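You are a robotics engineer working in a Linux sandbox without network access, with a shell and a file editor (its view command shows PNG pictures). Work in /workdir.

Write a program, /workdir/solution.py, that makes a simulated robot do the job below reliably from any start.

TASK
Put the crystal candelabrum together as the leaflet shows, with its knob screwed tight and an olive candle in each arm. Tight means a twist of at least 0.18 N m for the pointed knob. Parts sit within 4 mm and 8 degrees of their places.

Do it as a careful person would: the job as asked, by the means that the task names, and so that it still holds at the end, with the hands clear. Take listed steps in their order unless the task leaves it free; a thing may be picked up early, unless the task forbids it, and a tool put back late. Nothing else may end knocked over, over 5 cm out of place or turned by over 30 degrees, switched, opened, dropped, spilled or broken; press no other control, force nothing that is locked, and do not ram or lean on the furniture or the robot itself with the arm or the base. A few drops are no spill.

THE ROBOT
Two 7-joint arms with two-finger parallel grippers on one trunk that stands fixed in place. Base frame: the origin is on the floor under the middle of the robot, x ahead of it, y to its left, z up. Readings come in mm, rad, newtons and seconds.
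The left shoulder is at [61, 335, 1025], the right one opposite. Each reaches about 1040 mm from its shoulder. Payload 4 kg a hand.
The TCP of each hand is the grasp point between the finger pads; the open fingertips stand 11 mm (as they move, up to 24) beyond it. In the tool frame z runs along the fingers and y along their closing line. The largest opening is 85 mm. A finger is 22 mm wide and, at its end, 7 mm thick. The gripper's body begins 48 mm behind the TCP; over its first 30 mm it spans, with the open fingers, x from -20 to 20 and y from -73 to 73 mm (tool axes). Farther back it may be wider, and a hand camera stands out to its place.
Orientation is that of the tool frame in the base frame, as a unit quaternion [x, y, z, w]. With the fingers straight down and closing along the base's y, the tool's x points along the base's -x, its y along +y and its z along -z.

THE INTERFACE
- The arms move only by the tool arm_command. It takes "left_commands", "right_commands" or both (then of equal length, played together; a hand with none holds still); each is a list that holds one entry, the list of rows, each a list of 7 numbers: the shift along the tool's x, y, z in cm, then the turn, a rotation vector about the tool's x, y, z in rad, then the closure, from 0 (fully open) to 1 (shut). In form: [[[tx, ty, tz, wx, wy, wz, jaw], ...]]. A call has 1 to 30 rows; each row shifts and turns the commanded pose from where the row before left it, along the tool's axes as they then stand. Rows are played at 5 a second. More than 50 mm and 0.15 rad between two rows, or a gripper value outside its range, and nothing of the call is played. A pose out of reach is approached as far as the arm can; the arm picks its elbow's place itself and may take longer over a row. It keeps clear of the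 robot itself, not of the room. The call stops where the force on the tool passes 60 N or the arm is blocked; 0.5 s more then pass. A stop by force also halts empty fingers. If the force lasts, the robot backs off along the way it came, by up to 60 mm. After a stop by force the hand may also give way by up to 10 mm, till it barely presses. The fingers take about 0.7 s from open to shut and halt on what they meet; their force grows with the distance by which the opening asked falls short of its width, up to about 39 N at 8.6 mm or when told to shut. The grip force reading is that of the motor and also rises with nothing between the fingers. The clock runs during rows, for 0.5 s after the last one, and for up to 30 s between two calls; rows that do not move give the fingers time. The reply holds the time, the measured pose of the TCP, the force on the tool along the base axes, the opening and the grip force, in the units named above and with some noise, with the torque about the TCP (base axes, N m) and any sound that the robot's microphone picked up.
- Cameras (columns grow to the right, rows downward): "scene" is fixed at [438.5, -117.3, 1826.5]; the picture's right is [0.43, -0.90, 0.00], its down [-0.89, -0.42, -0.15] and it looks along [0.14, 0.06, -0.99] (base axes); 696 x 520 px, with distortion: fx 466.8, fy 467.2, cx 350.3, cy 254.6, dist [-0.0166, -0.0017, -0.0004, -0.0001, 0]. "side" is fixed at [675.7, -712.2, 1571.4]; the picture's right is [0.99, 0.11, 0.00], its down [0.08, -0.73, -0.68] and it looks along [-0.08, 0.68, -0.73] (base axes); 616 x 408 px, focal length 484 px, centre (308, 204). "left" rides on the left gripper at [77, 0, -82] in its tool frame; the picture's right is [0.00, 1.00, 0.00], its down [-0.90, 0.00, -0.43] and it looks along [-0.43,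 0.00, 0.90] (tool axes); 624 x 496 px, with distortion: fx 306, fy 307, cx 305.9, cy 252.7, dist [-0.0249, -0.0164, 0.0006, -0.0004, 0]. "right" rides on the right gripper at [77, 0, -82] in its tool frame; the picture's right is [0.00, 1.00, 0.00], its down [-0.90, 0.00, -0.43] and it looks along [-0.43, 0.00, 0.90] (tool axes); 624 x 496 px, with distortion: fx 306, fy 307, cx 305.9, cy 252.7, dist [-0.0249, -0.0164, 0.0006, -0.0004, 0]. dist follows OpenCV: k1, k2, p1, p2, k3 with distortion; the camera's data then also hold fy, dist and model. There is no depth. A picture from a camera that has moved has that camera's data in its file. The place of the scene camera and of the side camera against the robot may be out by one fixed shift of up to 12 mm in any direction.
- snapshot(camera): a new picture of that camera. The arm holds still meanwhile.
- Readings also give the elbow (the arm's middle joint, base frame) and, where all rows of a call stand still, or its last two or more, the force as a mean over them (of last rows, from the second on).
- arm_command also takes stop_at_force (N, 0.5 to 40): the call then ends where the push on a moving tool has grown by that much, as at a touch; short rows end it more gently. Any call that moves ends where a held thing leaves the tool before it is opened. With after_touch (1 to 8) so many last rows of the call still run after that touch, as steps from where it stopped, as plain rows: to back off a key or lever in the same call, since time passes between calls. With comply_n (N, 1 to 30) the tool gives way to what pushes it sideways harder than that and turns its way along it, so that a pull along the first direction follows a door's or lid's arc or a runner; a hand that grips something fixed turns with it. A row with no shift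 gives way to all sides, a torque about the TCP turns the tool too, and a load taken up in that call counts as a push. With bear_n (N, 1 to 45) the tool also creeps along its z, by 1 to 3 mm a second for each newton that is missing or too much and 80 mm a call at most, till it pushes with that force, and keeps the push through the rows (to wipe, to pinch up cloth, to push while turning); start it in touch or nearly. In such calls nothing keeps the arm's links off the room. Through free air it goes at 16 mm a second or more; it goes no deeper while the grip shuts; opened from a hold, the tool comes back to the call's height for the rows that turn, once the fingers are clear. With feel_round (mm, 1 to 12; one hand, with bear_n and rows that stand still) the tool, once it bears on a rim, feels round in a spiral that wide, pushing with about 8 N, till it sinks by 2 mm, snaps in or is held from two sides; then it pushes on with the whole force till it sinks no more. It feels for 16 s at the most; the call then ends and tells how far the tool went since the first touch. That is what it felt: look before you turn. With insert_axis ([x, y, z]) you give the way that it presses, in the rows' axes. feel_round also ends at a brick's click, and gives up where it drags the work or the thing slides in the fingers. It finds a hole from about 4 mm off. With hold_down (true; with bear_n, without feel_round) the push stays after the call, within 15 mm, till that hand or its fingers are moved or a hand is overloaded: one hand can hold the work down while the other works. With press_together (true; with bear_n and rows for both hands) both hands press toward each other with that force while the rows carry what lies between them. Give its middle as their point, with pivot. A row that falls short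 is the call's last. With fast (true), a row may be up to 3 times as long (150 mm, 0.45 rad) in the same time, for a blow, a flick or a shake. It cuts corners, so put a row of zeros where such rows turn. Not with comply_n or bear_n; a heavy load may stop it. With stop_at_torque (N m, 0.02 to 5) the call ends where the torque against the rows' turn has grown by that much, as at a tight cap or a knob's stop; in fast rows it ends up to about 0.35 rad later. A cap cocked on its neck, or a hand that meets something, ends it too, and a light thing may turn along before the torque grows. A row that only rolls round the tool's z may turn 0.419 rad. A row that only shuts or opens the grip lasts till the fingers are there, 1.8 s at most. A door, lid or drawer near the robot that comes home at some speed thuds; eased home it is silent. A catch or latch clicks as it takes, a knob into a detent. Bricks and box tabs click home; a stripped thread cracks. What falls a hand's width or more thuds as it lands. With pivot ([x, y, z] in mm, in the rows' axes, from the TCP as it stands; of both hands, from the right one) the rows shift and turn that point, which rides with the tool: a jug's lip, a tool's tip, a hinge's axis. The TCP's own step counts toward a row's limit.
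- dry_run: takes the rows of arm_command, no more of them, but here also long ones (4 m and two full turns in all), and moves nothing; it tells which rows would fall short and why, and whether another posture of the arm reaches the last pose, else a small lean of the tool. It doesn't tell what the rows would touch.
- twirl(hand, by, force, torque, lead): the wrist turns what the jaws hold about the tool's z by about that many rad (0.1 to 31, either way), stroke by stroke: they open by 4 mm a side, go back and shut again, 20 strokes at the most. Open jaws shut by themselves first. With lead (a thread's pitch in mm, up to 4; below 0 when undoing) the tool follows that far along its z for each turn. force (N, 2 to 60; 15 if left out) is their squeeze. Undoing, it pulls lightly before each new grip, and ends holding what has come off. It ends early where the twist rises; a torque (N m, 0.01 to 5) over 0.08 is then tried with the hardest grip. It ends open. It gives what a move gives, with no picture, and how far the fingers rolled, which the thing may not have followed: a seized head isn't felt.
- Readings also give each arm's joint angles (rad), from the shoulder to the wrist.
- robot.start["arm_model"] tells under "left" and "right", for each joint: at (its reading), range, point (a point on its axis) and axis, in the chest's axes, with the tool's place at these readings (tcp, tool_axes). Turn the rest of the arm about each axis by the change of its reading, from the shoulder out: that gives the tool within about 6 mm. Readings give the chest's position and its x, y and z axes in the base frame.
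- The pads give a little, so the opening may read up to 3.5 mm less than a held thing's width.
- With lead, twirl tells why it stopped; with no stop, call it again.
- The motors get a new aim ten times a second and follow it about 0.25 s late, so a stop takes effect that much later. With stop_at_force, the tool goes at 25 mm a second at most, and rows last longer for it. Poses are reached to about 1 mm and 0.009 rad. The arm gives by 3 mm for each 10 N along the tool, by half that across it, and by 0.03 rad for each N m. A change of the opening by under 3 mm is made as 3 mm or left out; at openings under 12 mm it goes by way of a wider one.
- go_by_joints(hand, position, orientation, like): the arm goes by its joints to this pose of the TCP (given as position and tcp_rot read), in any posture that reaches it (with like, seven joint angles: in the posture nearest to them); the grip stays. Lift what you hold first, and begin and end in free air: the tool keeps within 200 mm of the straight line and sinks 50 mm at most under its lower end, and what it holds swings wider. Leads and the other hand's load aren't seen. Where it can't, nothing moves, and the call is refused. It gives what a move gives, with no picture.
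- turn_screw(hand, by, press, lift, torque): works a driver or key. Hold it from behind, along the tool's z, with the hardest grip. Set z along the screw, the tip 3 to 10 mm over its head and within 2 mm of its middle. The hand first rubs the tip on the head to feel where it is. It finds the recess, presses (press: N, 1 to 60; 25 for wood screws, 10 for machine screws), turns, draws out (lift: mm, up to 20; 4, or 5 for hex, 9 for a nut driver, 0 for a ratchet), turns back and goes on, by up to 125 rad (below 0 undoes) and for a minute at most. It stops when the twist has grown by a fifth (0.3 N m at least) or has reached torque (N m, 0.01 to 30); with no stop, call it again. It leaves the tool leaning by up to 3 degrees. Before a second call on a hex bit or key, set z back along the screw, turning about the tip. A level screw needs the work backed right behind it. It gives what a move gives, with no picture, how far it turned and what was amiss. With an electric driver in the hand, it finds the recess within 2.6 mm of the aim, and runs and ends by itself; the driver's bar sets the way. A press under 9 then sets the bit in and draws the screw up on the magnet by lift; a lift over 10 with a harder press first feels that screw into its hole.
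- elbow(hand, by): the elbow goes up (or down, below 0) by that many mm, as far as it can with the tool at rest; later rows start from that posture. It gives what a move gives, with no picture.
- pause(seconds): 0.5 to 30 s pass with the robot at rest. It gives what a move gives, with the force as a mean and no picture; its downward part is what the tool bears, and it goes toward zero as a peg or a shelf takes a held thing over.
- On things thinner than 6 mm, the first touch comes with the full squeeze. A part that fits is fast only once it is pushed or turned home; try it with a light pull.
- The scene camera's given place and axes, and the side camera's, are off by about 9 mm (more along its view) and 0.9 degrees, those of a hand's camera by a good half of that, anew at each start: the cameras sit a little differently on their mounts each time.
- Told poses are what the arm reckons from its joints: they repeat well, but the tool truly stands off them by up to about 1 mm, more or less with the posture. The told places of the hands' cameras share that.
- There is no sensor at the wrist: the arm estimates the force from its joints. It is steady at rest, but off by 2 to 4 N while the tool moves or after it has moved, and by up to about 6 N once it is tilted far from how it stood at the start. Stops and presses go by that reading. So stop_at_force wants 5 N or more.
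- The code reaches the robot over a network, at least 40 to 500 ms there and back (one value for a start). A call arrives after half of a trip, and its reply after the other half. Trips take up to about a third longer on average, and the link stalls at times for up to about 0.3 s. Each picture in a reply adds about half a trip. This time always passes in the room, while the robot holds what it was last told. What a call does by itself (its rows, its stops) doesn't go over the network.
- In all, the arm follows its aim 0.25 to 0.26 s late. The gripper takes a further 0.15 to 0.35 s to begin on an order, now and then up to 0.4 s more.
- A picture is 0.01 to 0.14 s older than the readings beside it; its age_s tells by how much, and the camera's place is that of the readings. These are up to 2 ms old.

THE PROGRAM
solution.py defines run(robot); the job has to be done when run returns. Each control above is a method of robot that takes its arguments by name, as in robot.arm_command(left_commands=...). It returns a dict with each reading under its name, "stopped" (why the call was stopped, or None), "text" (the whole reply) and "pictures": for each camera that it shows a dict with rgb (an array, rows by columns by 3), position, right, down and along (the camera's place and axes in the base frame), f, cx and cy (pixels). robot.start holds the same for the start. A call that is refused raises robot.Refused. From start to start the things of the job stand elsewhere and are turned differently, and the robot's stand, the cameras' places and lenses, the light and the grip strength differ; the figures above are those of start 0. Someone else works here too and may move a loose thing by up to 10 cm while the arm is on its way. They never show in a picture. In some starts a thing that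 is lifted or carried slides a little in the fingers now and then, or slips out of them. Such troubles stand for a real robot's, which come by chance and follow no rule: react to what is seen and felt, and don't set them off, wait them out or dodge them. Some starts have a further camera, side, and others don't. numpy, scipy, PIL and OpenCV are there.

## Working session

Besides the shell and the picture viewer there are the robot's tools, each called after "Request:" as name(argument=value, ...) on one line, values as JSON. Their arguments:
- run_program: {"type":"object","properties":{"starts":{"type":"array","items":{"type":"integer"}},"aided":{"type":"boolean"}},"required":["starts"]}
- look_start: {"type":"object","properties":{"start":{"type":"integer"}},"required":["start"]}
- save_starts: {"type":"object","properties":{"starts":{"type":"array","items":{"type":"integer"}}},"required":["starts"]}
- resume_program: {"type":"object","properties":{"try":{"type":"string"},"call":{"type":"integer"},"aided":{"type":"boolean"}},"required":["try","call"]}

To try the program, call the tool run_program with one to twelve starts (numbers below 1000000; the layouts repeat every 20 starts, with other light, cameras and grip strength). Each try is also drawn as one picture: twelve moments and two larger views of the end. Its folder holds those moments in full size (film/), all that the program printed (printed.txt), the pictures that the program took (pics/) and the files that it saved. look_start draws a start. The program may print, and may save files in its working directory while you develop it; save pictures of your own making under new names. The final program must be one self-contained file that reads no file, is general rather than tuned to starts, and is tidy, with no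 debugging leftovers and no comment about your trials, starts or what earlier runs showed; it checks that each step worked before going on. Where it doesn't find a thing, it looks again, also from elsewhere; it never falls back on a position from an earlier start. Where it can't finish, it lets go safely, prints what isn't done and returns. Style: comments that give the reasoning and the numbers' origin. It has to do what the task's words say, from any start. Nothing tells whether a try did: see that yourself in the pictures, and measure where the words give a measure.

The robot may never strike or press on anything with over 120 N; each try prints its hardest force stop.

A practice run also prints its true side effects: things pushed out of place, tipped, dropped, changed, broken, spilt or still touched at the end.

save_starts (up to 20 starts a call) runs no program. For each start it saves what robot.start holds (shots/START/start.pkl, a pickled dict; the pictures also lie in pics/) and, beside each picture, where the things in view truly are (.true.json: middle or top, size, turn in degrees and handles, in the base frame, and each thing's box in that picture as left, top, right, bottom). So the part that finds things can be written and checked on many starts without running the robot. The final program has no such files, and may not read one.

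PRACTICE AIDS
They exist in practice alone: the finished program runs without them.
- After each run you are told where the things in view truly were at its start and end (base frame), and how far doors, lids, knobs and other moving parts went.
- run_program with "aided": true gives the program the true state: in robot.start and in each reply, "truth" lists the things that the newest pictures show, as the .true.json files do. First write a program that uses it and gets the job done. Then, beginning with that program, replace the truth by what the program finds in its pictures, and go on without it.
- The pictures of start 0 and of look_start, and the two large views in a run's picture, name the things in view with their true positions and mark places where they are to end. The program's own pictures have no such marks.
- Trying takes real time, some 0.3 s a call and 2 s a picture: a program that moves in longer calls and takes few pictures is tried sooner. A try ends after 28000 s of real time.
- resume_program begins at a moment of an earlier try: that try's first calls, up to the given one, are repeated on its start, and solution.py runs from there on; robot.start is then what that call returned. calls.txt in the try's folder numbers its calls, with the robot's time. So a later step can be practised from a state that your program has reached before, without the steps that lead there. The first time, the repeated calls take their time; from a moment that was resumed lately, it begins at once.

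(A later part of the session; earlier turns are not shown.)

```bash
cd /workdir; cat src/a_core.py src/b_parts.py
```

```text
import heapq
import itertools
from dataclasses import dataclass, replace
from functools import cache, cached_property

import cv2
import numpy as np
from scipy import ndimage
from scipy.spatial import ConvexHull
from scipy.spatial.transform import Rotation

UP = np.array([0.0, 0.0, 1.0])


# ---------------------------------------------------------------- poses (4 x 4, mm and degrees)

def pose(xyz=(0, 0, 0), yaw=0.0, pitch=0.0, roll=0.0):
    T = np.eye(4)
    T[:3, :3] = Rotation.from_euler("ZYX", [yaw, pitch, roll], degrees=True).as_matrix()
    T[:3, 3] = xyz
    return T


def step(d):
    """The small motion d: a shift d[:3] and a rotation vector d[3:]."""
    T = np.eye(4)
    T[:3, :3] = cv2.Rodrigues(np.radians(np.asarray(d[3:6], float)))[0]
    T[:3, 3] = d[:3]
    return T


def inverse(T):
    out = np.eye(4)
    out[:3, :3] = T[:3, :3].T
    out[:3, 3] = -T[:3, :3].T @ T[:3, 3]
    return out


def apply(T, points):
    return np.asarray(points, float) @ T[:3, :3].T + T[:3, 3]


def shifted(T, by):
    T = T.copy()
    T[:3, 3] += by
    return T


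def about(point, motion):
    """The same motion, but turning about this point."""
    return shifted(motion, point - motion[:3, :3] @ point)


def heading(vector):
    return np.degrees(np.arctan2(vector[1], vector[0]))


def angle_between(a, b):
    return np.degrees(np.arccos(np.clip(np.dot(a, b) / np.linalg.norm(a) / np.linalg.norm(b), -1, 1)))


def wrap(angle, period=360.0):
    return (angle + period / 2) % period - period / 2


def ramp(value, zero, one):
    return np.clip((value - zero) / (one - zero), 0, 1)


def lattice(*axes):
    return np.stack(np.meshgrid(*axes, indexing="ij"), -1)


def disc(radius):
    return cv2.getStructuringElement(cv2.MORPH_ELLIPSE, (2 * round(radius) + 1,) * 2)


# ---------------------------------------------------------------- shapes

def circle(radius, z, sides=24):
    a = np.arange(sides) * 2 * np.pi / sides
    return np.c_[radius * np.cos(a), radius * np.sin(a), np.full(sides, float(z))]


def lathe(*profile, sides=24):
    """Corners of a turned solid with the given (radius, height) outline."""
    return np.vstack([circle(r, z, sides) for r, z in profile])


def box(xs, ys, zs):
    return np.array(list(itertools.product(xs, ys, zs)), float)


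def oblong(x, y, half_x, half_y, z):
    return np.array([[x + a * half_x, y + b * half_y, z] for a, b in ((-1, -1), (1, -1), (1, 1), (-1, 1))])


def tube(path, radius):
    """One solid for each stretch of a bent rod that runs through these (x, z)."""
    ball = lathe(*[(radius * np.cos(a), radius * np.sin(a)) for a in np.radians([-80, -50, -17, 17, 50, 80])], sides=10)
    return [np.vstack([ball + (a[0], 0, a[1]), ball + (b[0], 0, b[1])]) for a, b in zip(path, path[1:])]


class Shape:
    """A union of convex solids, with points along every edge that a picture may show.

    `lines` are closed outlines on upward faces, such as the mouths of holes. With a `colour`, only edges of that
    colour are taken for its own."""

    def __init__(self, solids, lines=(), spacing=2.0, colour=None):
        self.solids, self.colour = [np.asarray(s, float) for s in solids], colour
        self.corners = np.vstack(self.solids)
        hulls = [ConvexHull(s) for s in self.solids]
        self.faces = [np.unique(h.equations.round(4), axis=0) for h in hulls]
        rows = []

        def add(a, b, n1, n2, sharp, own=None):
            count = max(1, round(np.linalg.norm(b - a) / spacing))
            points = a + (b - a) * ((np.arange(count) + 0.5) / count)[:, None]
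            if own is not None:  # an edge that runs into another of the solids is no edge
                sides = [self.depth(points + 0.3 * u - 0.05 * v, skip=own) for u, v in ((n1, n2), (n2, n1))]
                points = points[np.maximum(*sides) < 0]
            rows.extend([*p, *(b - a) / np.linalg.norm(b - a), *n1, *n2, sharp] for p in points)

        for own, hull in enumerate(hulls):
            normals = hull.equations[:, :3]
            for i, (triangle, neighbours) in enumerate(zip(hull.simplices, hull.neighbors)):
                for k, j in enumerate(neighbours):
                    bend = normals[i] @ normals[j]
                    if i < j and bend < 0.9999:
                        add(*hull.points[np.delete(triangle, k)], normals[i], normals[j], bend < 0.6, own)
        for line in lines:
            for a, b in zip(line, np.roll(line, -1, axis=0)):
                add(a, b, UP, UP, True)
        rows = np.array(rows)
        self.points, self.tangents, self.n1, self.n2 = np.split(rows[:, :12], 4, axis=1)
        self.sharp = rows[:, 12] > 0

    @cached_property
    def filling(self):
        """Points that fill the shape evenly."""
        low, high = self.corners.min(axis=0), self.corners.max(axis=0)
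        pitch = np.prod(high - low) ** (1 / 3) / 9
        points = lattice(*[np.arange(a + pitch / 2, b, pitch) for a, b in zip(low, high)]).reshape(-1, 3)
        return points[self.depth(points) > 0]

    @cached_property
    def middle(self):
        return self.filling.mean(axis=0)

    def depth(self, points, skip=None):
        """How deep the points lie in the shape; outside, roughly minus their distance."""
        depth = np.full(len(points), -np.inf)
        for i, faces in enumerate(self.faces):
            if i != skip:
                depth = np.maximum(depth, -(points @ faces[:, :3].T + faces[:, 3]).max(axis=1))
        return depth

    def hides(self, eye, points):
        """Which lines of sight from the eye to the points pass through the shape."""
        hidden = np.zeros(len(points), bool)
        for faces in self.faces:
            height = faces[:, :3] @ eye + faces[:, 3] + 0.05
            rate = (points - eye) @ faces[:, :3].T
            with np.errstate(divide="ignore", invalid="ignore"):
                crossing = -height / rate
            enter = np.where(rate < 0, crossing, 0).max(axis=1)
            leave = np.where(rate > 0, crossing, 1).min(axis=1)
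            hidden |= enter < np.minimum(leave, 0.999)
        return hidden

    def edges(self, eye):
        """Points and tangents of the outline and of the sharp edges that face the eye."""
        sight = eye - self.points
        a, b = (np.einsum("ij,ij->i", n, sight) > 0 for n in (self.n1, self.n2))
        shown = np.flatnonzero((a != b) | (a & self.sharp))
        if len(self.solids) > 1:
            shown = shown[~self.hides(eye, self.points[shown])]
        return self.points[shown], self.tangents[shown]


# ---------------------------------------------------------------- the gripper

FULL_GAP = 85.3


def fingertip(gap):
    """How far the fingertips stand beyond the TCP: they swing on links, from 11 mm to 24.4 mm."""
    return np.interp(gap, [0, 21, 31, 42, 53, 64, 75, FULL_GAP], [24.4, 24.3, 23.6, 22.4, 20.7, 18.3, 15.1, 11.0])


def finger_solids(gap):
    tip, inner = fingertip(gap), gap / 2
    solids = [box((-21, 21), (-45, 45), (-95, -47))]
    for s in (-1, 1):
        solids.append(box((-11, 11), (s * inner, s * (inner + 7.5)), (tip - 38, tip)))
        solids.append(np.vstack([box((-14, 14), (s * (inner + 0.5), s * (inner + 21)), (tip - 62, tip - 40)),
                                 box((-14, 14), (s * (inner + 7), s * (inner + 14)), (tip - 34,))]))
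        solids.append(np.vstack([box((-20, 20), (s * (inner + 12), s * (inner + 26)), (tip - 44,)),
                                 box((-20, 20), (s * 10, s * max(64, inner + 33)), (-80,))]))
    return solids


@cache
def gripper_points(gap):
    """Points all over the hand, 7 mm apart at most."""
    shape = Shape(finger_solids(gap) + [
        lathe((38, -230), (38, -100), sides=12),  # body
        box((-58, -35), (-18, 18), (-123, -85)),  # plug
        box((66, 98), (-16, 16), (-116, -84)),  # camera
        box((30, 82), (-16, 16), (-130, -100)),  # its bracket
        box((0, 80), (-50, 50), (-175, -140))], spacing=4)  # the white housing above it
    points = lattice(*[np.arange(a, b, 7.0) for a, b in zip(shape.corners.min(0), shape.corners.max(0))]).reshape(-1, 3)
    return np.vstack([shape.corners, shape.points, points[abs(shape.depth(points) - 3.5) <= 3.5]])


class PadSides:
    """The outlines of the pads' light sides, which face the camera: a ruler right where things are held."""

    colour = None

    def __init__(self, gap):
        near, far, ys = fingertip(gap) - 38.5, fingertip(gap) - 3.9, gap / 2 + np.array([1.65, 6.85])
        rows = [(11, y, z, 0, 0, 1) for y in ys for z in np.arange(near + 1, far, 1.5)]
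        rows += [(11, y, z, 0, 1, 0) for y in ys.mean() + np.array([-1.7, 0, 1.7]) for z in (near, far)]
        self.rows = np.vstack([rows, np.array(rows) * (1, -1, 1, 1, 1, 1)])

    def edges(self, eye):
        return self.rows[:, :3], self.rows[:, 3:]


# ---------------------------------------------------------------- pictures

FAINT = 4.0  # levels per pixel: a gentler slope is mostly grain or the mat's pattern
COLOURS = BRASS, OLIVE, GLASS, PALE, BLUE = range(5)  # wood counts as brass


def camera_pose(picture):
    T = np.eye(4)
    u, _, vt = np.linalg.svd(np.array([picture["right"], picture["down"], picture["along"]], float).T)
    T[:3, :3], T[:3, 3] = u @ vt, picture["position"]
    return T


def sample(image, uv):
    """Values of the image at the points uv (... x 2), interpolated."""
    flat = np.clip(uv, -9, 9999).reshape(-1, 2).astype(np.float32)
    grid = np.resize(flat, (len(flat) // 512 + 1, 512, 2))  # remap takes no long rows
    values = cv2.remap(image, grid, None, cv2.INTER_LINEAR, borderMode=cv2.BORDER_CONSTANT)
    return values.reshape(-1, *image.shape[2:])[:len(flat)].reshape(uv.shape[:-1] + image.shape[2:])


class View:
    """One picture of a hand's camera, with the pose of the tool that took it."""

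    def __init__(self, hand, picture):
        self.hand, self.gap = hand, hand.gap
        self.tool = camera_pose(picture) @ inverse(hand.told_mount)
        self.tool[:3, 3] = hand.at[:3, 3]
        self.focal = np.array([picture["f"], picture.get("fy", picture["f"])], float)
        self.centre = np.array([picture["cx"], picture["cy"]], float)
        self.distortion = np.array(picture.get("dist", [0] * 5), float)
        self.rgb = cv2.GaussianBlur(np.asarray(picture["rgb"], np.float32), (0, 0), 0.7)

    def forget(self):
        """Drops what was worked out with an older estimate of the camera's mount."""
        for name in ("free", "colours"):
            vars(self).pop(name, None)

    @property
    def camera(self):
        return self.tool @ self.hand.mount

    def pixels(self, q):
        """Picture positions of points in the camera's axes."""
        depth = np.maximum(q[..., 2], 1.0)
        x, y = q[..., 0] / depth, q[..., 1] / depth
        k1, k2, p1, p2, k3 = self.distortion
        r = np.minimum(x * x + y * y, 2.2)  # beyond the picture's corners the polynomial folds back
        g = 1 + r * (k1 + r * (k2 + r * k3))
        u = x * g + 2 * p1 * x * y + p2 * (r + 2 * x * x)
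        v = y * g + 2 * p2 * x * y + p1 * (r + 2 * y * y)
        return np.stack([u, v], -1) * self.focal + self.centre

    def project(self, points):
        return self.pixels(apply(inverse(self.camera), points))

    @cached_property
    def free(self):
        """1 where the picture is not filled by the hand's own fingers."""
        fingers = np.zeros(self.rgb.shape[:2], np.uint8)
        for solid in finger_solids(self.gap):
            outline = np.clip(self.pixels(apply(inverse(self.hand.mount), solid)), -3000, 3000)
            cv2.fillConvexPoly(fingers, cv2.convexHull(outline.round().astype(np.int32)), 1)
        fingers = cv2.dilate(fingers, disc(2 if self.hand.calibrated else 12))
        return np.pad(1 - fingers[4:-4, 4:-4], 4).astype(np.float32)

    @cached_property
    def tensor(self):
        """The products xx, xy and yy of the colour gradient."""
        gx, gy = (cv2.Sobel(self.rgb, cv2.CV_32F, *d, scale=1 / 8) for d in ((1, 0), (0, 1)))
        return np.stack([(gx * gx).sum(2), (gx * gy).sum(2), (gy * gy).sum(2)], -1)

    @cached_property
    def colours(self):
        """How much each pixel looks like each of COLOURS, from 0 to 1.

        Logarithms of colour ratios hardly change with the light. Red to blue is -0.3 for the mat, 0.1 to 0.3 for
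        plinth and table, and over 0.55 for wood, brass and wax; green to red is 0 for wax, -0.2 or less for the others.
        Glass has no colour: it shows as fine edges on the mat that belong to nothing else."""
        r, g, b = np.log(self.rgb + 4).transpose(2, 0, 1)
        brightness = self.rgb.mean(axis=2)
        yellow = ramp(r - b, 0.3, 0.5)
        olive = yellow * ramp(g - r, -0.13, -0.06) * ramp(brightness, 190, 150)
        pale = ramp(brightness, 90, 125) * (1 - yellow)
        opaque = cv2.dilate(np.maximum(cv2.erode(pale, disc(3)), cv2.erode(yellow, disc(1))), disc(7))
        glitter = ramp(np.sqrt(self.tensor[..., 0] + self.tensor[..., 2]) / (brightness + 20), 0.015, 0.06)
        maps = [yellow - olive, olive, glitter * (1 - opaque), pale, ramp(r - b, -0.03, -0.18)]
        return (np.dstack(maps) * self.free[..., None]).astype(np.float32)

    def edges(self, shape, T, behind=(), masked=True):
        """Visible edge points of a shape at T in the camera's axes, with their pixels, normals and weights.

        `behind` lists what may stand in front of it, as (shape, pose in the base frame)."""
        points, tangents = shape.edges(inverse(T)[:3, 3])
        uv = self.pixels(apply(T, points))
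        along = self.pixels(apply(T, points + tangents)) - uv
        length = np.linalg.norm(along, axis=1)
        depth = apply(T, points)[:, 2]
        weight = ramp(length * depth / self.focal[0], 0.1, 0.6)  # points crowd on an edge that is seen end-on
        shown = (weight > 0) & (depth > 20)
        if masked:
            shown &= sample(self.free, uv) > 0.5
        for other, at in behind:
            to_other = inverse(at) @ self.camera
            shown[shown] = ~other.hides(to_other[:3, 3], apply(to_other @ T, points[shown]))
        return points[shown], uv[shown], along[shown, ::-1] * (1, -1) / length[shown, None], weight[shown]

    def bounds(self, colour, uv, normals):
        """1 where this colour ends across the edges, down to 0.1 where it doesn't. No colour ends anywhere."""
        if colour is None:
            return 1.0
        tint = np.ascontiguousarray(self.colours[..., colour])
        return 0.1 + 0.9 * ramp(abs(sample(tint, uv + 2.5 * normals) - sample(tint, uv - 2.5 * normals)), 0, 0.3)

    def nearest_edges(self, uv, normals, reach, colour):
        """Offsets along the normals to the best colour edge within reach (px), and its slope."""
        t = np.arange(-reach - 1, reach + 1.01, 0.5)
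        across = uv[:, None] + normals[:, None] * t[:, None]
        profile = sample(self.rgb, across)
        slope = np.linalg.norm(profile[:, 2:] - profile[:, :-2], axis=2)
        left, mid, right = slope[:, :-2], slope[:, 1:-1], slope[:, 2:]
        strength = mid * ((mid >= left) & (mid > right)) * self.bounds(colour, across[:, 2:-2], normals[:, None])
        best = np.arange(len(uv)), (np.sqrt(strength) * np.exp(-0.5 * (t[2:-2] / reach) ** 2)).argmax(axis=1)
        left, mid, right = left[best], mid[best], right[best]
        offset = t[2:-2][best[1]] + 0.25 * (left - right) / np.minimum(left - 2 * mid + right, -1e-6)
        return np.clip(offset, -reach - 1, reach + 1), strength[best]

    def edge_match(self, uv, normals, colour):
        """From -1 to 1: how much more the picture changes across the edges than along them."""
        J = sample(self.tensor, uv)
        nx, ny = normals[..., 0], normals[..., 1]
        across = J[..., 0] * nx * nx + 2 * J[..., 1] * nx * ny + J[..., 2] * ny * ny
        total = J[..., 0] + J[..., 2]
        return (2 * across - total) / (total + FAINT ** 2) * self.bounds(colour, uv, normals)


def fit_edges(items, spread, reaches):
    """Parameters x, each near 0 within its `spread`, that lay the shapes' edges on the pictures' edges.

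    An item is (view, shape, x -> pose in the camera's axes, what hides it, whether the fingers do)."""
    spread = np.asarray(spread, float)
    x, free = np.zeros(len(spread)), np.flatnonzero(spread)
    for reach in reaches:
        errors, slopes, weights = [], [], []
        for view, shape, place, behind, masked in items:
            points, uv, normals, weight = view.edges(shape, place(x), behind, masked)
            if len(points):
                offset, strength = view.nearest_edges(uv, normals, reach, shape.colour)
                moved = [view.pixels(apply(place(x + 0.01 * e), points)) - uv for e in np.eye(len(x))[free]]
                errors.append(offset)
                slopes.append(np.einsum("kij,ij->ik", np.array(moved), normals) / 0.01)
                weights.append(weight * strength ** 2 / (strength ** 2 + FAINT ** 2))
        if not errors:
            break
        error, J, weight = np.concatenate(errors), np.vstack(slopes), np.concatenate(weights)
        # Neighbouring points err together, so each counts as a measurement of 1 px only.
        prior, dx = spread[free] ** -2.0, np.zeros(len(free))
        for _ in range(5):
            w = weight / (1 + ((error - J @ dx) / max(0.5, reach / 3)) ** 2)
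            dx = np.linalg.solve(J.T @ (J * w[:, None]) + np.diag(prior), J.T @ (w * error) - prior * x[free])
        x[free] += dx
    return x


# ---------------------------------------------------------------- the kit
# All sizes were measured in close pictures. Each part has its origin in the middle of its underside and z along
# its axis; the base's origin lies on the mat.

def lying(height, roll=0.0, pitch=90.0):
    """The pose of a part on its side, rolled so that one pair of its flats stands upright."""
    return pose((0, 0, height), pitch=pitch) @ pose(yaw=roll)


def every(period, first=0.0):
    return tuple(np.arange(first, 360, period))


@dataclass(eq=False)
class Grip:
    """A way to hold a part between the pads. They go on flats: squeezed across its corners, a part turns by itself."""
    point: tuple  # what goes between the pads
    width: float  # finger gap with the part held
    opening: float  # finger gap for getting round it
    flats: tuple = (0, 180)  # directions of the closing line about the part's axis
    floor: float = -np.inf  # the fingertips stay above this level of the part
    endwise: bool = False  # the closing line runs along the axis instead
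    aside: float = 0.0  # how far the point lies off the middle of the pads


@dataclass(eq=False)
class Kind:
    name: str
    count: int
    shape: Shape
    colour: int
    sharpness: float  # its usual edge score in pictures; glass has the faintest edges
    period: float  # it looks the same when turned by this much about its axis
    tilt: float  # the tool's tilt at which the camera sees best where the part goes
    travel: float  # how far it slides from first touch to its seat
    room: float  # by how much it may be off to the side and still go in
    grip: Grip  # for putting it in
    laid: np.ndarray  # its pose over the mat as it is laid out
    fallen: tuple = ()  # its other poses of rest
    other_grips: tuple = ()
    stand: Shape = None  # what holds it as it is laid out

    @cached_property
    def spare_grips(self):
        """For getting it out of a tight spot: with the fingers barely open, and also near the edge of the pads."""
        return [replace(grip, opening=grip.width + 9, aside=aside)
                for grip in (self.grip, *self.other_grips) for aside in (0, -7, 7)]

    def rest(self, index):
        """One of its poses of rest, with its middle over the origin."""
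        T = (self.laid, *self.fallen)[index]
        return shifted(T, -apply(T, self.shape.middle) * (1, 1, 0))


BASE = Shape([box((-55, 55), (-55, 55), (0, 18)), lathe((45, 18), (45, 19), (16, 36), sides=48),
              box((-4, 4), (-4, 4), (36, 145)), lathe((2.5, 145), (2.5, 158.5))], spacing=3)
BLOCK = Shape([box((-13, 13), (-13, 13), (0, 22))])  # the wooden stands on the mat
PIN, PEG = Shape([lathe((5, 0), (5, 12))]), Shape([lathe((9, 0), (9, 4))])
SLOT_RADIUS, CUP_RADIUS = 21.5, 65.6  # stem to slot, and tenon to cup
FLANGE, CUP_FLOOR, CUP_RIM = 46.0, 49.0, 71.0  # levels of an arm
CUP_SOLIDS = [lathe((10.4, FLANGE), (9.5, CUP_RIM)), lathe((15, FLANGE - 2.5), (15, FLANGE - 0.5))]
CUP = Shape(CUP_SOLIDS, [circle(6.8, CUP_RIM)], spacing=1.2)

LARGE_BEAD = Kind(
    "large bead", 1, Shape([lathe((15, 0), (24, 15), (24, 37), (15, 52), sides=8)]), GLASS, sharpness=0.4,
    period=45, tilt=30, travel=122.5, room=2, grip=Grip((0, 0, 27), 44.3, 66, every(45, 22.5), floor=2), laid=pose(),
    fallen=(lying(22.2, 22.5),), other_grips=(Grip((0, 0, 26), 52, 64, endwise=True),), stand=PIN)
SMALL_BEAD = Kind(
    "small bead", 1, Shape([lathe((10.4, 0), (16.5, 10.5), (16.5, 25.5), (10.4, 36), sides=8)]), GLASS, sharpness=0.4,
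    period=45, tilt=20, travel=48.5, room=2, grip=Grip((0, 0, 18), 30.3, 52, every(45, 22.5), floor=2), laid=pose(),
    fallen=(lying(15.2, 22.5),), other_grips=(Grip((0, 0, 18), 36, 48, endwise=True),), stand=PIN)
HUB = Kind(
    "hub", 1, Shape([box((-29, 29), (-11, 11), (0, 22)), box((-11, 11), (-29, 29), (0, 22))],
                    [oblong(0, 0, 4.45, 4.45, 22)] + [oblong(s * SLOT_RADIUS, 0, 4.8, 2.7, 22) for s in (-1, 1)]
                    + [oblong(0, s * SLOT_RADIUS, 2.7, 4.8, 22) for s in (-1, 1)], spacing=1.5), BRASS, sharpness=0.7,
    period=90, tilt=25, travel=70.5, room=1.5, grip=Grip((0, 0, 12), 58, 76, every(90), floor=2), laid=pose(),
    fallen=(lying(29),))
KNOB = Kind(
    "knob", 1, Shape([lathe((13.5, 0), (13.5, 16), (0.4, 36), sides=12)]), BRASS, sharpness=0.55,
    period=30, tilt=0, travel=6.5, room=1, grip=Grip((0, 0, 12), 26.2, 46, every(30, 15), floor=2.5), laid=pose(),
    fallen=(lying(13.0, 15), lying(19.8, 15, 123)), other_grips=(Grip((0, 0, 8), 26.2, 35, every(30, 15)),))
# The cup looks round, but between the pads it has eight flats. Those nearest to the arm's plane bear a push best.
ARM = Kind(
    "arm", 4, Shape([solid + (CUP_RADIUS, 0, 0) for solid in CUP_SOLIDS]
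                    + [box((-4.3, 4.3), (-2.3, 2.3), (0, 19.3)), box((-4.4, 5.1), (-4.1, 4.1), (19.3, 25.8))]
                    + tube([(0.8, 24.2), (14.5, 29.5), (22.2, 25.6), (40, 11.5), (54.8, 11.4), (65.2, 21.8),
                            (CUP_RADIUS, 41)], 3.4), [circle(6.8, CUP_RIM) + (CUP_RADIUS, 0, 0)]), BRASS, sharpness=0.7,
    period=360, tilt=10, travel=19.3, room=1.2,
    grip=Grip((CUP_RADIUS, 0, 58), 19.2, 42, every(180, 22.5) + every(180, 157.5), floor=FLANGE + 2),
    laid=pose((0, 0, 3.2), pitch=2.7),  # it sags by the play of its tenon
    fallen=tuple(pose((0, 0, 3), pitch=5.5, roll=s * 67) for s in (-1, 1)),
    other_grips=(Grip((0, 0, 10), 8.6, 24),), stand=BLOCK)
RING = Kind(
    "ring", 4, Shape([lathe((16.6, 0), (24.3, 7.5), (24.3, 10), sides=12)], [circle(11.9, 10, 12)]), GLASS,
    sharpness=0.33, period=30, tilt=10, travel=CUP_RIM - FLANGE, room=1.5,
    grip=Grip((0, 0, 5), 47.2, 66, every(30, 15), floor=1.5), laid=pose(), stand=PEG)
CANDLE = Kind(
    "candle", 4, Shape([lathe((6.5, 0), (6.5, 108), (1.8, 125), sides=48), lathe((0.7, 125), (0.7, 131), sides=8)],
                       colour=OLIVE), OLIVE, sharpness=0.4,
    period=15, tilt=12, travel=CUP_RIM - CUP_FLOOR, room=1, grip=Grip((0, 0, 85), 12.9, 36, every(30), floor=30),
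    laid=pose(), fallen=(lying(6.5),), other_grips=tuple(Grip((0, 0, z), 12.9, 26, every(30)) for z in (20, 55)),
    stand=BLOCK)
KINDS = (LARGE_BEAD, HUB, SMALL_BEAD, KNOB, ARM, RING, CANDLE)  # in the leaflet's order
```

```bash
cd /workdir; cat src/c_hand.py src/d_find.py
```

```text
# ---------------------------------------------------------------- moving a hand

DOWN = np.diag([-1.0, 1.0, -1.0, 1.0])
WRIST = 309.5  # from the TCP back to the middle of the wrist, in the arm's model
REACH = 722.0  # from the shoulder to the middle of the wrist: 735 mm with the elbow straight


class Mishap(Exception):
    """A step went wrong in a way that a new look and another attempt may mend."""


def tool_pose(xyz, yaw, tilt=0.0, lean=0.0):
    """Fingers down. At yaw 0 the camera is on the robot's side; a positive tilt raises it."""
    return pose(xyz, yaw, tilt, lean) @ DOWN


def tool_angles(T):
    """Yaw, tilt and lean of a pose of the tool."""
    return np.degrees([np.arctan2(-T[1, 0], -T[0, 0]), np.arcsin(np.clip(T[2, 0], -1, 1)),
                       np.arctan2(T[2, 1], -T[2, 2])])


class Hand:
    def __init__(self, robot, side):
        self.robot, self.side, self.sign = robot, side, 1 if side == "left" else -1
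        self.shoulder = np.add(robot.start["chest position"], (61, 335 * self.sign, 0))
        self.offset = np.zeros(3)  # makes both arms' readings agree at the base; they differ by a millimetre or two
        self.read(robot.start)
        self.asked_gap = FULL_GAP
        self.mount = self.told_mount = inverse(self.at) @ camera_pose(robot.start["pictures"][side])
        self.calibrated = False

    def read(self, reply):
        def own(name):
            return reply[f"{self.side}_{name}"]

        self.at = pose(own("position") + self.offset)
        self.at[:3, :3] = Rotation.from_quat(own("tcp_rot")).as_matrix()
        self.gap = own("finger_gap")
        # The last joint turns by less than a full circle, so its reading tells which way round the hand is wound.
        forearm = heading(self.at[:3, 3] - WRIST * self.at[:3, 2] - own("elbow"))
        self.winding = forearm + self.sign * (180 - np.degrees(own("joint angles")[6]))
        return reply["stopped"]

    def look(self):
        view = View(self, self.robot.snapshot(camera=self.side)["pictures"][self.side])
        self.at = view.tool.copy()  # the camera's axes are told more finely than the tool's
        return view

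    def extension(self, T):
        return np.linalg.norm(T[:3, 3] - WRIST * T[:3, 2] - self.shoulder)

    def mid_yaw(self, T):
        """The yaw at which the last joint is in the middle of its range, near this pose."""
        return heading(T[:3, 3] - WRIST * T[:3, 2] - self.shoulder) + self.sign * 175

    def angles(self, T):
        """Yaw, tilt and lean, with the yaw counted the way that the last joint can get there."""
        yaw, tilt, lean = tool_angles(T)
        middle = self.winding if T is self.at else self.mid_yaw(T)
        return np.array([middle + wrap(yaw - middle), tilt, lean])

    def strain(self, T):
        """0 for a pose that is easy to take, more near the arm's limits, and infinite beyond them."""
        reach, twist = self.extension(T), abs(self.angles(T)[0] - self.mid_yaw(T))
        if reach > REACH or twist > 155:
            return np.inf
        across = -self.sign * T[1, 3]  # far over on the other side it comes near the parked hand
        return 3 * (ramp(reach, REACH - 35, REACH) + ramp(twist, 125, 155) + ramp(across, 100, 220))

    def eased(self, T):
        """The pose, leaning toward the shoulder as far as it takes to keep the wrist within reach."""
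        axis = np.cross(UP, self.shoulder - T[:3, 3])
        nudge = about(T[:3, 3], step([0, 0, 0, *0.5 * axis / np.linalg.norm(axis)]))
        for _ in range(30):
            if self.extension(T) < REACH + 4:
                break
            T = nudge @ T
        return T

    def between(self, start, end, stride, turn=8.0):
        """Poses that lead from start to end in steps of about so many mm and degrees."""
        a, b = (np.r_[T[:3, 3], self.angles(T)] for T in (start, end))
        if abs(wrap(b[3] - a[3])) < 10:  # a small correction never goes the long way round
            b[3] = a[3] + wrap(b[3] - a[3])
        count = int(np.ceil(max(np.linalg.norm(b[:3] - a[:3]) / stride, np.linalg.norm(b[3:] - a[3:]) / turn, 1)))
        return [self.eased(tool_pose(q[:3], *q[3:])) for q in np.linspace(a, b, count + 1)[1:]]

    def rows(self, poses, longest=1.0):
        """Rows from the first of these poses through the others. A row may be 50 mm and 0.15 rad long."""
        rows, closure = [], float(np.clip(1 - self.asked_gap / FULL_GAP, 0, 1))
        for change in (inverse(a) @ b for a, b in zip(poses, poses[1:])):
            shift, turn = change[:3, 3], Rotation.from_matrix(change[:3, :3]).as_rotvec()
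            count = 1 + int(max(np.linalg.norm(shift) / 49, np.linalg.norm(turn) / 0.148) / longest)
            for k in range(count):
                turned_shift = Rotation.from_rotvec(-turn * k / count).apply(shift)
                rows.append([*(np.r_[turned_shift / 10, turn] / count).tolist(), closure])
        return rows

    def play(self, poses, start=None, **options):
        """Goes through the poses; returns why the robot stopped on the way, if it did.

        Rows count from the robot's last aim. Reckoning them from the pose as read makes up for any lag; but while the
        hand presses on something, that would double the force, and the last aim has to be given as `start`."""
        rows = self.rows([self.at if start is None else start] + poses)
        for i in range(0, len(rows), 30):
            stopped = self.read(self.robot.arm_command(**{f"{self.side}_commands": [rows[i:i + 30]]}, **options))
            if stopped:
                return stopped
        return None

    def move(self, *corners, stride=45.0):
        """Goes through free air by way of these poses. A row of rest at each keeps the arm from cutting the corner."""
        for _ in range(2):
            poses = []
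            for start, end in zip((self.at, *corners), corners):
                poses += self.between(start, end, stride)
                poses.append(poses[-1])
            stopped = self.play(poses + poses[-1:])
            error = inverse(poses[-1]) @ self.at
            distance = np.linalg.norm(error[:3, 3])
            if not stopped and distance < 5 and np.trace(error[:3, :3]) > 2.995:  # 4 degrees
                return
            if stopped or distance > 30:
                break
            corners = corners[-1:]
        raise Mishap(stopped or f"the {self.side} hand fell short of its aim by {distance:.0f} mm")

    def can_pass(self, corners):
        poses = [T for a, b in zip((self.at, *corners), corners) for T in self.between(a, b, 200, 50)]
        rows = self.rows([self.at] + poses, longest=np.inf)[:30]
        return "short" not in self.robot.dry_run(**{f"{self.side}_commands": [rows]})["text"]

    def push(self, poses, force, start=None):
        """Goes through the poses; tells whether a touch with this force ended the way."""
        stopped = self.play(poses, start, stop_at_force=force)
        if stopped and "left the tool" in stopped:
            raise Mishap(stopped)
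        return bool(stopped)

    def feel(self, axis):
        """Presses along the axis and feels round for the way in."""
        self.play([self.at] * 2, bear_n=8, feel_round=3, insert_axis=(axis @ self.at[:3, :3]).tolist())

    def set_gap(self, gap):
        self.asked_gap = gap
        self.play([self.at])
        self.play([self.at])

    def holds(self, grip):
        return self.asked_gap == 0 and abs(self.gap - grip.width) < 3.5


# ---------------------------------------------------------------- finding things

CELL = 3.0  # mm, of the grids on which things are searched
USUAL_FILL = {BRASS: 0.55, OLIVE: 0.43, GLASS: 0.28}  # what a part's pattern scores on the part itself
LEVELS = np.arange(3.0, 125, 7)  # heights over the mat at which colours are collected


@dataclass(eq=False)
class Thing:
    kind: Kind
    at: np.ndarray
    score: float = 1.0  # how clearly it was seen; 1 is usual

    @property
    def middle(self):
        return apply(self.at, self.kind.shape.middle)

    @property
    def solid(self):
        return self.kind.shape, self.at

    @property
    def on_stand(self):
        return self.kind.stand is BLOCK and self.at[2, 2] > 0.8


def colour_grid(views, points):
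    """The colours at these points in space, averaged over the pictures that show them."""
    total, seen = 0, 0
    for view in views:
        uv = view.project(points)
        total = total + np.concatenate([sample(view.colours[..., :3], uv), sample(view.colours[..., 3:], uv)], -1)
        seen = seen + sample(view.free, uv)
    return total / np.maximum(seen, min(2, len(views)))[..., None]


def turned(pattern, yaw):
    middle = (len(pattern) - 1) / 2
    return cv2.warpAffine(pattern, cv2.getRotationMatrix2D((middle, middle), yaw, 1), pattern.shape)


def correlate(layers, patterns, yaw):
    return sum(cv2.filter2D(layer, -1, turned(pattern, yaw), borderType=cv2.BORDER_CONSTANT)
               for layer, pattern in zip(layers, patterns))


def find_base(views):
    """The rough pose of the base: a brass disc on a pale square on blue, at the height where all pictures agree."""
    xs, ys, offsets = np.arange(350, 1000, 5.0), np.arange(-550, 550, 5.0), np.arange(-100, 101, 5.0)
    cells = lattice(offsets, offsets)
    radius, side = np.linalg.norm(cells, axis=2), abs(cells).max(axis=2)
    patterns = [(m / m.sum() / 3).astype(np.float32) for m in (radius < 44, (radius > 47) & (side < 55),
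                                                               (side > 57) & (side < 70))]
    best = 0.6, None  # the leaflet's drawings and the like reach 0.45
    for z in np.arange(600, 950, 5.0):
        colours = colour_grid(views, lattice(xs, ys, [z])[:, :, 0])
        for yaw in range(-45, 45, 10):
            score = correlate([colours[..., c] for c in (BRASS, PALE, BLUE)], patterns, yaw)
            i, j = np.unravel_index(score.argmax(), score.shape)
            if score[i, j] > best[0]:
                best = score[i, j], pose((xs[i], ys[j], z - 18), yaw)
    return best[1]


@cache
def patterns_of(kind, rest):
    """For each of LEVELS that the part reaches: plus where it is, minus in a shell round it."""
    T = kind.rest(rest)
    corners = apply(T, kind.shape.corners)
    cells = np.ceil((np.linalg.norm(corners[:, :2], axis=1).max() + 10) / CELL)
    offsets = np.arange(-cells, cells + 1) * CELL
    points = lattice(offsets, offsets, LEVELS[LEVELS < corners[:, 2].max() + 1])
    depth = kind.shape.depth(apply(inverse(T), points.reshape(-1, 3))).reshape(points.shape[:3])
    inside, shell = depth > -2, (depth < -4) & (depth > -10)
    if kind is RING:  # only its rim shows
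        radius = np.linalg.norm(points[..., :2], axis=-1)
        inside, shell = abs(radius - 21) < 4.5, abs(radius - 31) < 3.5
    inside, shell = (m / np.maximum(m.sum(axis=(0, 1)), 8) for m in (inside, shell))  # thin levels count as well
    return (inside / inside.sum() - shell / shell.sum()).astype(np.float32).transpose(2, 0, 1)


def edge_scores(views, shape, T, behind=(), shifts=np.zeros((1, 3))):
    """How well the pictures show the shape's edges when it stands at T plus each of these small shifts."""
    total, count = np.zeros(len(shifts)), 0
    middle = apply(T, shape.middle)
    for view in views:
        _, uv, normals, weight = view.edges(shape, inverse(view.camera) @ T, behind)
        moves = view.project(middle + shifts) - view.project(middle)
        if len(uv):
            total += view.edge_match(uv + moves[:, None], normals, shape.colour) @ weight
            count += weight.sum()
    return total / max(count, 30)


def refine(views, shape, T, spread, frame, behind=()):
    """The pose near T at which the shape fits the pictures. It may shift along and turn about the frame's axes."""
    def moved(x):
        return frame @ step(x) @ inverse(frame) @ T

    items = [(v, shape, lambda x, to=inverse(v.camera): to @ moved(x), behind, True) for v in views]
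    return moved(fit_edges(items, spread, (4, 3, 2, 2)))


def locate(views, shape, T, within, turn, spread, behind=()):
    """The shape's pose and edge score in the pictures, looked for within so many mm and degrees of T."""
    offsets = np.arange(-within, within + 0.1, 1.5)
    shifts = lattice(offsets, offsets, [0.0]).reshape(-1, 3)
    best = -np.inf, T
    for yaw in np.linspace(-turn, turn, 1 + 2 * int(np.ceil(turn / 5))):
        trial = about(apply(T, shape.middle), pose(yaw=yaw)) @ T
        scores = edge_scores(views, shape, trial, behind, shifts)
        if scores.max() > best[0]:
            best = scores.max(), shifted(trial, shifts[scores.argmax()])
    T = refine(views, shape, best[1], spread, pose(T[:3, 3]), behind)
    return T, edge_scores(views, shape, T, behind)[0]


def locate_loose(views, kind, T, behind=(), within=6):
    """A loose part near T. One that lies on its side may rest on something, and a candle may lean in its block."""
    fallen = T[2, 2] < 0.8
    lean = 2.0 if fallen or kind is CANDLE else 0.0
    turn = 8 if fallen or kind.period > 45 else 0 if kind is CANDLE else kind.period / 2
    at, score = locate(views, kind.shape, T, within, turn, [2, 2, 2 * fallen, lean, lean, 3 * bool(turn)], behind)
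    return Thing(kind, at, score / kind.sharpness)


def calibrate(hand, views, base):
    """Fits the camera's mount and the base's pose together to pictures of the base from several sides.

    The told mount is off by up to 13 mm and 1 degree. A second round adds the finger pads, in the pictures where
    the light falls on their sides; that ties the camera to the fingertips within about 0.3 mm."""
    for reaches in ((16, 12, 8, 5, 3), (8, 5, 3, 2, 2)):
        def mount(x, start=hand.mount):
            return start @ step(x[:6])

        def standing(x, start=base):
            return start @ step([*x[6:9], 0, 0, x[9]])

        items = [(v, BASE, lambda x, v=v: inverse(v.tool @ mount(x)) @ standing(x), (), True) for v in views]
        if hand.calibrated:
            items += [(v, PadSides(v.gap), lambda x: inverse(mount(x)), (), False)
                      for v in views if tool_angles(v.tool)[1] > 15]
        x = fit_edges(items, [5, 5, 8, 1, 1, 1, 10, 10, 10, 5], reaches)
        hand.mount, base, hand.calibrated = mount(x), standing(x), True
        for view in views:
            view.forget()
    if edge_scores(views, BASE, base)[0] < 0.55:  # a good fit scores 0.8
        raise Mishap(f"the {hand.side} camera's pictures of the base do not agree")
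    return base


def find_mat(views, base):
    """The outline of the blue mat on which the base stands."""
    offsets = np.arange(-600, 600, 5.0)
    cells = lattice(base[0, 3] + offsets, base[1, 3] + offsets, [base[2, 3]])[:, :, 0]
    labels, _ = ndimage.label(colour_grid(views, cells)[..., BLUE] > 0.45)
    near = labels[(np.linalg.norm(cells - base[:3, 3], axis=2) < 130) & (labels > 0)]
    points = cells[labels == np.bincount(near).argmax()][:, :2]
    return points[ConvexHull(points).vertices]


def closest(views, point, count):
    """The nearest pictures that show this point."""
    showing = [v for v in views if sample(v.free, v.project(point)[None])[0] > 0.5]
    return sorted(showing, key=lambda v: np.linalg.norm(v.camera[:3, 3] - point))[:count]


def overlap(shape, T, others):
    """Whether a good part of the shape lies inside the others, given as (shape, pose)."""
    points = apply(T, shape.filling)
    inside = np.zeros(len(points), bool)
    for other, at in others:
        if np.linalg.norm(at[:2, 3] - T[:2, 3]) < 200:
            inside |= other.depth(apply(inverse(at), points)) > -1
    return inside.mean() > 0.2


class Search:
    """Looks for loose parts in an area of the table, given as a convex outline."""

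    def __init__(self, views, outline, level):
        self.views, self.level = views, level
        low, high = outline.min(axis=0), outline.max(axis=0)
        self.xs, self.ys = (np.arange(a - 60, b + 60, CELL) for a, b in zip(low, high))
        self.grid = colour_grid(views, lattice(self.xs, self.ys, level + LEVELS))
        self.area = np.zeros(self.grid.shape[:2], np.uint8)
        cv2.fillConvexPoly(self.area, ((outline - low + 60) / CELL)[:, ::-1].round().astype(np.int32), 1)

    def candidates(self, kind, rest, count):
        """Poses at which the part's colour fills its shape best."""
        T = kind.rest(rest)
        yaws = np.arange(0, 360 if rest else kind.period if kind.period > 45 else 1, 10)
        if rest and kind in (LARGE_BEAD, SMALL_BEAD):  # either end may be the top: take the one nearer to the robot
            yaws = np.arange(90, 270, 10)
        layers = np.ascontiguousarray(self.grid[..., kind.colour].transpose(2, 0, 1))
        scores = np.array([correlate(layers, patterns_of(kind, rest), yaw) for yaw in yaws])
        best = scores.max(axis=0) * self.area
        peaks = np.argwhere((best == cv2.dilate(best, disc(4))) & (best > 0.08))
        for i, j in sorted(peaks, key=lambda p: -best[tuple(p)])[:count]:
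            yield best[i, j], pose((self.xs[i], self.ys[j], self.level), yaws[scores[:, i, j].argmax()]) @ T

    def find(self, wanted, taken, stands, fallen):
        """Loose parts, as many of each kind as wanted at most, and the stands: those known and any more.

        The best matches are taken first, and no other may overlap them or what is taken already. Parts on stands
        come before the rest, so that their wooden blocks are not mistaken for brass."""
        found, stands = [], list(stands)
        for kind in (k for k in wanted if wanted[k]):
            others = taken if kind.stand is BLOCK else taken + stands
            for rest in range(1 + len(kind.fallen) * fallen):
                trials = [c for c in self.candidates(kind, rest, 30) if not overlap(kind.shape, c[1], others)]
                for filled, T in trials[:wanted[kind] + 5]:
                    views = closest(self.views, apply(T, kind.shape.middle), 4)
                    if len(views) > 1:  # one picture alone doesn't tell how far away a thing is
                        found.append(locate_loose(views, kind, T))
                        found[-1].score *= filled / USUAL_FILL[kind.colour]
        things = []
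        for thing in sorted(found, key=lambda t: (not (t.on_stand and t.score > 0.7), -t.score)):
            others = taken + [t.solid for t in things] + ([] if thing.on_stand else stands)
            if (thing.score > 0.45 and sum(t.kind is thing.kind for t in things) < wanted[thing.kind]
                    and not overlap(*thing.solid, others)):
                things.append(thing)
                stand, T = thing.kind.stand, pose((*thing.at[:2, 3], self.level))
                if stand and thing.at[2, 2] > 0.8 and not overlap(stand, T, stands):
                    if stand is BLOCK:
                        T = locate(closest(self.views, T[:3, 3], 4), BLOCK, T, 0, 45, [0.5, 0.5, 0, 0, 0, 3],
                                   [thing.solid])[0]
                    stands.append((stand, T))
        return things, stands
```

```bash
cd /workdir; cat src/e_plan.py src/f_bench.py
```

```text
# ---------------------------------------------------------------- planning

HOVER = 25.0  # mm between a carried part and what it goes onto, till a picture has shown whether it has slid


class Relief:
    """A map of how high things stand on the table. The hand comes and goes from straight above, so this is all that
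    it needs to keep clear of them."""

    CORNER, PITCH, SIZE = np.array([200.0, -700.0]), 2.0, (500, 700)

    def __init__(self, solids, level, mat):
        self.level, heights = level, np.zeros(self.SIZE, np.float32)
        pieces = [apply(at, solid) for shape, at in solids for solid in shape.solids]
        for piece in sorted(pieces, key=lambda p: p[:, 2].max()):
            cv2.fillConvexPoly(heights, cv2.convexHull(self.cells(piece)[:, ::-1].copy()), piece[:, 2].max() - level)
        # The leaflet leans back from just behind the mat.
        behind = self.CORNER[0] + self.PITCH * np.arange(self.SIZE[0]) - mat[:, 0].max() - 15
        heights = np.maximum(heights, np.clip(2.5 * behind, 0, 350)[:, None].astype(np.float32))
        self.widened = {margin: level + cv2.dilate(heights + (heights > 0) * np.float32(min(margin / 2, 5)),
                                                   disc(margin / self.PITCH)) for margin in (2, 8, 14, 22)}

    def cells(self, points):
        cells = ((points[:, :2] - self.CORNER) / self.PITCH).round().astype(np.int32)
        return np.clip(cells, 0, np.array(self.SIZE, np.int32) - 1)

    def lift(self, points, margin):
        """How far the points would have to rise to be clear of everything, with this margin to the sides."""
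        return (self.widened[margin][tuple(self.cells(points).T)] - points[:, 2]).max()

    def is_open(self, points):
        """Whether the mat is bare under these points and round them."""
        return self.lift(points * (1, 1, 0) + (self.level + 1) * UP, 22) < 0

    def crowding(self, T, grip):
        """0 where the hand has room to open and shut for the grip, more where it is tight, infinite where it hits."""
        points = apply(T, np.vstack([gripper_points(grip.opening), gripper_points(grip.width)]))
        return next((cost for margin, cost in ((14, 0), (8, 1.5), (2, 6)) if self.lift(points, margin) < -0.5), np.inf)

    def route(self, hand, start, end, load=None):
        """The corners of a way up, across and down. The load is given as points in the tool's axes."""
        points = np.vstack([gripper_points(FULL_GAP)[::2], gripper_points(CANDLE.grip.width)[::2]]
                           + ([] if load is None else [load]))
        height = max(T[2, 3] + self.lift(apply(T, points), 22) for T in [start] + hand.between(start, end, 20, 12))
        height += 10 if load is None else 22  # a load may slide down in the fingers
        return [shifted(T, (height - T[2, 3]) * UP) for T in (start, end) if T[2, 3] < height - 3] + [end]


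def closing(grip, yaw, tilt):
    """The tool's pose in the part's axes, with the TCP on the grip's point."""
    return pose(grip.point, 90, roll=90 * grip.endwise) @ tool_pose((0, 0, 0), yaw, tilt)


def grasp_of(at, grip, yaw, tilt, ground):
    """The tool's pose in the axes of a part at `at`: the part 12 mm beyond the TCP, near the end of the pads, but with
    the fingertips no lower than the grip allows and 1.5 mm over the ground at least."""
    tips = np.vstack([box((-11, 11), (-g / 2 - 7.5, g / 2 + 7.5), [fingertip(g)]) for g in (grip.width, grip.opening)])
    grasp = closing(grip, yaw, tilt) @ pose((grip.aside, 0, -12))
    grasp = shifted(grasp, UP * max(0, grip.floor - apply(grasp, tips)[:, 2].min()))
    return shifted(grasp, at[2, :3] * max(0, ground + 1.5 - apply(at @ grasp, tips)[:, 2].min()))


def is_upright(T):
    """Whether the fingers point downward, within 52 degrees, and stand side by side, within 25."""
    return T[2, 2] < -0.61 and abs(T[2, 1]) < 0.42


@dataclass(eq=False)
class Plan:
    hand: Hand
    thing: Thing
    grip: Grip
    grasp: np.ndarray  # the tool's pose in the part's axes
    turn: np.ndarray  # which of its like-looking turns the part gets at its place

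    @property
    def pick(self):
        return self.thing.at @ self.grasp


def plans(bench, things, seat, fitting=True):
    """Ways to bring one of the things to the seat, the easiest first. If it is not for fitting, the seat is on the mat.

    Each is a hand, a pair of the part's faces, a tilt about the closing line, and a turn by some periods."""
    kind = things[0].kind
    grips = [kind.grip] + ([] if fitting else kind.spare_grips)
    rise, turns = (kind.travel + HOVER, every(kind.period)) if fitting else (HOVER, [0])
    queue, order = [], itertools.count()
    relief = bench.relief(things[0] if len(things) == 1 else None)

    @cache
    def cost_at_seat(hand, grip, yaw, tilt):
        T = seat @ grasp_of(seat, grip, yaw, tilt, bench.level)
        cost = hand.strain(T) + hand.strain(shifted(T, rise * UP)) if is_upright(T) else np.inf
        if cost == np.inf:
            return cost
        lean = tool_angles(T)[1]
        if fitting and kind is CANDLE and lean > 22:  # the camera would see the candle end-on
            cost += 30
        if fitting and kind is KNOB and abs(lean) > 1:  # it would have to be taken anew for screwing
            cost += 6
        return cost + ((lean - kind.tilt) / 10) ** 2 + relief.crowding(T, grip)

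    for thing, grip in itertools.product(things, grips):
        for yaw, tilt in itertools.product(grip.flats, np.arange(-180, 180, 5)):
            if not is_upright(thing.at @ closing(grip, yaw, tilt)):
                continue
            grasp = grasp_of(thing.at, grip, yaw, tilt, bench.level)
            pick = thing.at @ grasp
            for hand in bench.hands:
                cost = (hand.strain(pick) + hand.strain(shifted(pick, 100 * UP)) + 2 * (hand is not bench.busy)
                        + 10 * abs(pick[2, 1]) + 3 * (grip is not kind.grip) + abs(grip.aside) / 2)
                for turn in turns if cost < np.inf else ():
                    total = cost + cost_at_seat(hand, grip, (yaw + turn) % 360, tilt)
                    if total < np.inf:
                        plan = Plan(hand, thing, grip, grasp, pose(yaw=turn))
                        yaws = [hand.angles(T)[0] for T in (hand.at, pick, seat @ plan.turn @ grasp)]
                        heapq.heappush(queue, (total + np.abs(np.diff(yaws)).sum() / 150, next(order), False, plan))
    crowding = {}
    while queue:
        cost, _, complete, plan = heapq.heappop(queue)
        if complete:
            yield plan
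            continue
        if id(plan.grasp) not in crowding:
            crowding[id(plan.grasp)] = bench.relief(plan.thing).crowding(plan.pick, plan.grip)
        if crowding[id(plan.grasp)] < np.inf:
            heapq.heappush(queue, (cost + crowding[id(plan.grasp)], next(order), True, plan))


# ---------------------------------------------------------------- what is where

# Poses for looking, for the left hand; the right hand's mirror them. x, y, z, yaw, tilt.
FIRST_LOOKS = ((520, 200, 1060, 180, 30), (560, 130, 1100, 150, 45), (480, 340, 1060, 200, 20))  # from the robot
ROUND_BASE = ((15, 210, 255, 270, -20), (0, 150, 215, 225, 0), (85, 250, 255, 160, 25), (-5, 200, 255, 90, 25))
# From the middle of the mat's near edge. Together these show every spot of the hand's half three times or more.
OVER_MAT = ((-20, 110, 255, 170, 25), (-20, 300, 255, 185, 25), (150, 320, 245, 200, 10), (140, 150, 245, 165, 12))
VARIATIONS = ((0, 0, 0, 0, 0), (-25, 45, 15, 20, 0), (25, -35, -10, -20, 5), (-10, 15, 50, 0, -5))  # for further looks
PARKED = (400, 400, 1060, 100, 10)


def mirrored(hand, x, y, z, yaw, tilt):
    return tool_pose((x, hand.sign * y, z), hand.sign * yaw, tilt)


class Bench:
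    """The two hands, and what they know of the things on the table."""

    def __init__(self, robot):
        self.hands = [Hand(robot, "right"), Hand(robot, "left")]
        self.busy = None  # the hand that is over the table
        self.base = self.mat = self.level = None
        self.loose, self.placed, self.stands, self.views = [], [], [], []
        self.variations = itertools.cycle(VARIATIONS)
        self.reliefs = {}

    def solids(self, without=None):
        return [(BASE, self.base)] + self.stands + [t.solid for t in self.loose + self.placed if t is not without]

    def relief(self, without=None):
        solids = self.solids(without)
        key = b"".join(at.tobytes() for _, at in solids)
        if key not in self.reliefs:
            self.reliefs = dict(list(self.reliefs.items())[-6:]) | {key: Relief(solids, self.level, self.mat)}
        return self.reliefs[key]

    def spots(self, near):
        """Poses all over the mat, the nearest first."""
        xs, ys = (np.arange(a + 50, b - 49, 35) for a, b in zip(self.mat.min(axis=0), self.mat.max(axis=0)))
        points = sorted(lattice(xs, ys, [self.level]).reshape(-1, 3), key=lambda p: np.linalg.norm(p - near))
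        return (pose(point, yaw) for point in points for yaw in every(45))

    def travel(self, hand, to, load=None):
        hand.move(*([to] if self.mat is None else self.relief().route(hand, hand.at, to, load)))

    def use(self, hand):
        """Gets the other hand out of this one's way."""
        for other in self.hands:
            parked = mirrored(other, *PARKED)
            if other is not hand and np.linalg.norm(other.at[:3, 3] - parked[:3, 3]) > 20:
                self.travel(other, parked)
        self.busy = hand

    def look_from(self, hand, places, variation, origin):
        """Pictures from those of the places that the hand can get to."""
        self.use(hand)
        hand.asked_gap, views = FULL_GAP, []
        poses = [shifted(mirrored(hand, *np.add(place, variation)), origin) for place in places]
        first, last, now = (hand.angles(T)[0] for T in (poses[0], poses[-1], hand.at))
        for T in poses[::1 if abs(first - now) < abs(last - now) else -1]:
            if self.mat is not None:
                T = shifted(T, UP * max(0, self.relief().lift(apply(T, gripper_points(FULL_GAP)), 22) + 12))
            way = [T] if self.mat is None else self.relief().route(hand, hand.at, T)
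            if hand.can_pass(way):
                hand.move(*way)
                views.append(hand.look())
        return views

    def explore(self):
        """Finds the base, calibrates both cameras on it, and finds the mat and the parts."""
        for place in FIRST_LOOKS:
            for hand in self.hands:
                hand.move(mirrored(hand, *place))
                self.views.append(hand.look())
            self.base = find_base(self.views[-4:])
            if self.base is not None:
                break
        else:
            raise Mishap("the base is nowhere to be seen")
        seen = []
        for hand in self.hands:
            for variation in VARIATIONS:
                self.views += self.look_from(hand, ROUND_BASE, variation, self.base[:3, 3])
                try:
                    seen.append(calibrate(hand, [v for v in self.views if v.hand is hand], self.base))
                    break
                except Mishap:
                    hand.mount, hand.calibrated = hand.told_mount, False
                    if variation == VARIATIONS[-1]:
                        raise
        yaws = [heading(T[:, 0]) for T in seen]
        self.base = pose((seen[0][:3, 3] + seen[1][:3, 3]) / 2, yaws[0] + wrap(yaws[1] - yaws[0], 90) / 2)
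        for hand, T in zip(self.hands, seen):
            hand.offset = self.base[:3, 3] - T[:3, 3]
            hand.at = shifted(hand.at, hand.offset)
        for view in self.views:
            view.tool = shifted(view.tool, view.hand.offset)
        self.level, self.mat = self.base[2, 3], find_mat(self.views, self.base)
        self.take_stock(fallen=False)
        if any(self.missing(kind) for kind in KINDS):
            self.survey()

    def missing(self, kind):
        return kind.count - sum(t.kind is kind for t in self.loose + self.placed)

    def take_stock(self, fallen):
        """Keeps the loose parts that still show where they were, and searches the mat for all others."""
        seen = [locate_loose(closest(self.views, t.middle, 4), t.kind, t.at, self.solids(t)) for t in self.loose]
        self.loose = [thing for thing in seen if thing.score > 0.7]
        found, self.stands = Search(self.views, self.mat, self.level).find(
            {kind: self.missing(kind) for kind in KINDS},
            [(BASE, self.base)] + [t.solid for t in self.placed + self.loose], self.stands, fallen)
        self.loose += found

    def survey(self):
        """Looks at the whole mat again, from other places than the last time."""
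        variation, origin = next(self.variations), (self.mat[:, 0].min(), self.base[1, 3], self.level)
        hands = sorted(self.hands, key=lambda hand: hand is not self.busy)
        self.views = [view for hand in hands for view in self.look_from(hand, OVER_MAT, variation, origin)]
        self.take_stock(fallen=True)
```

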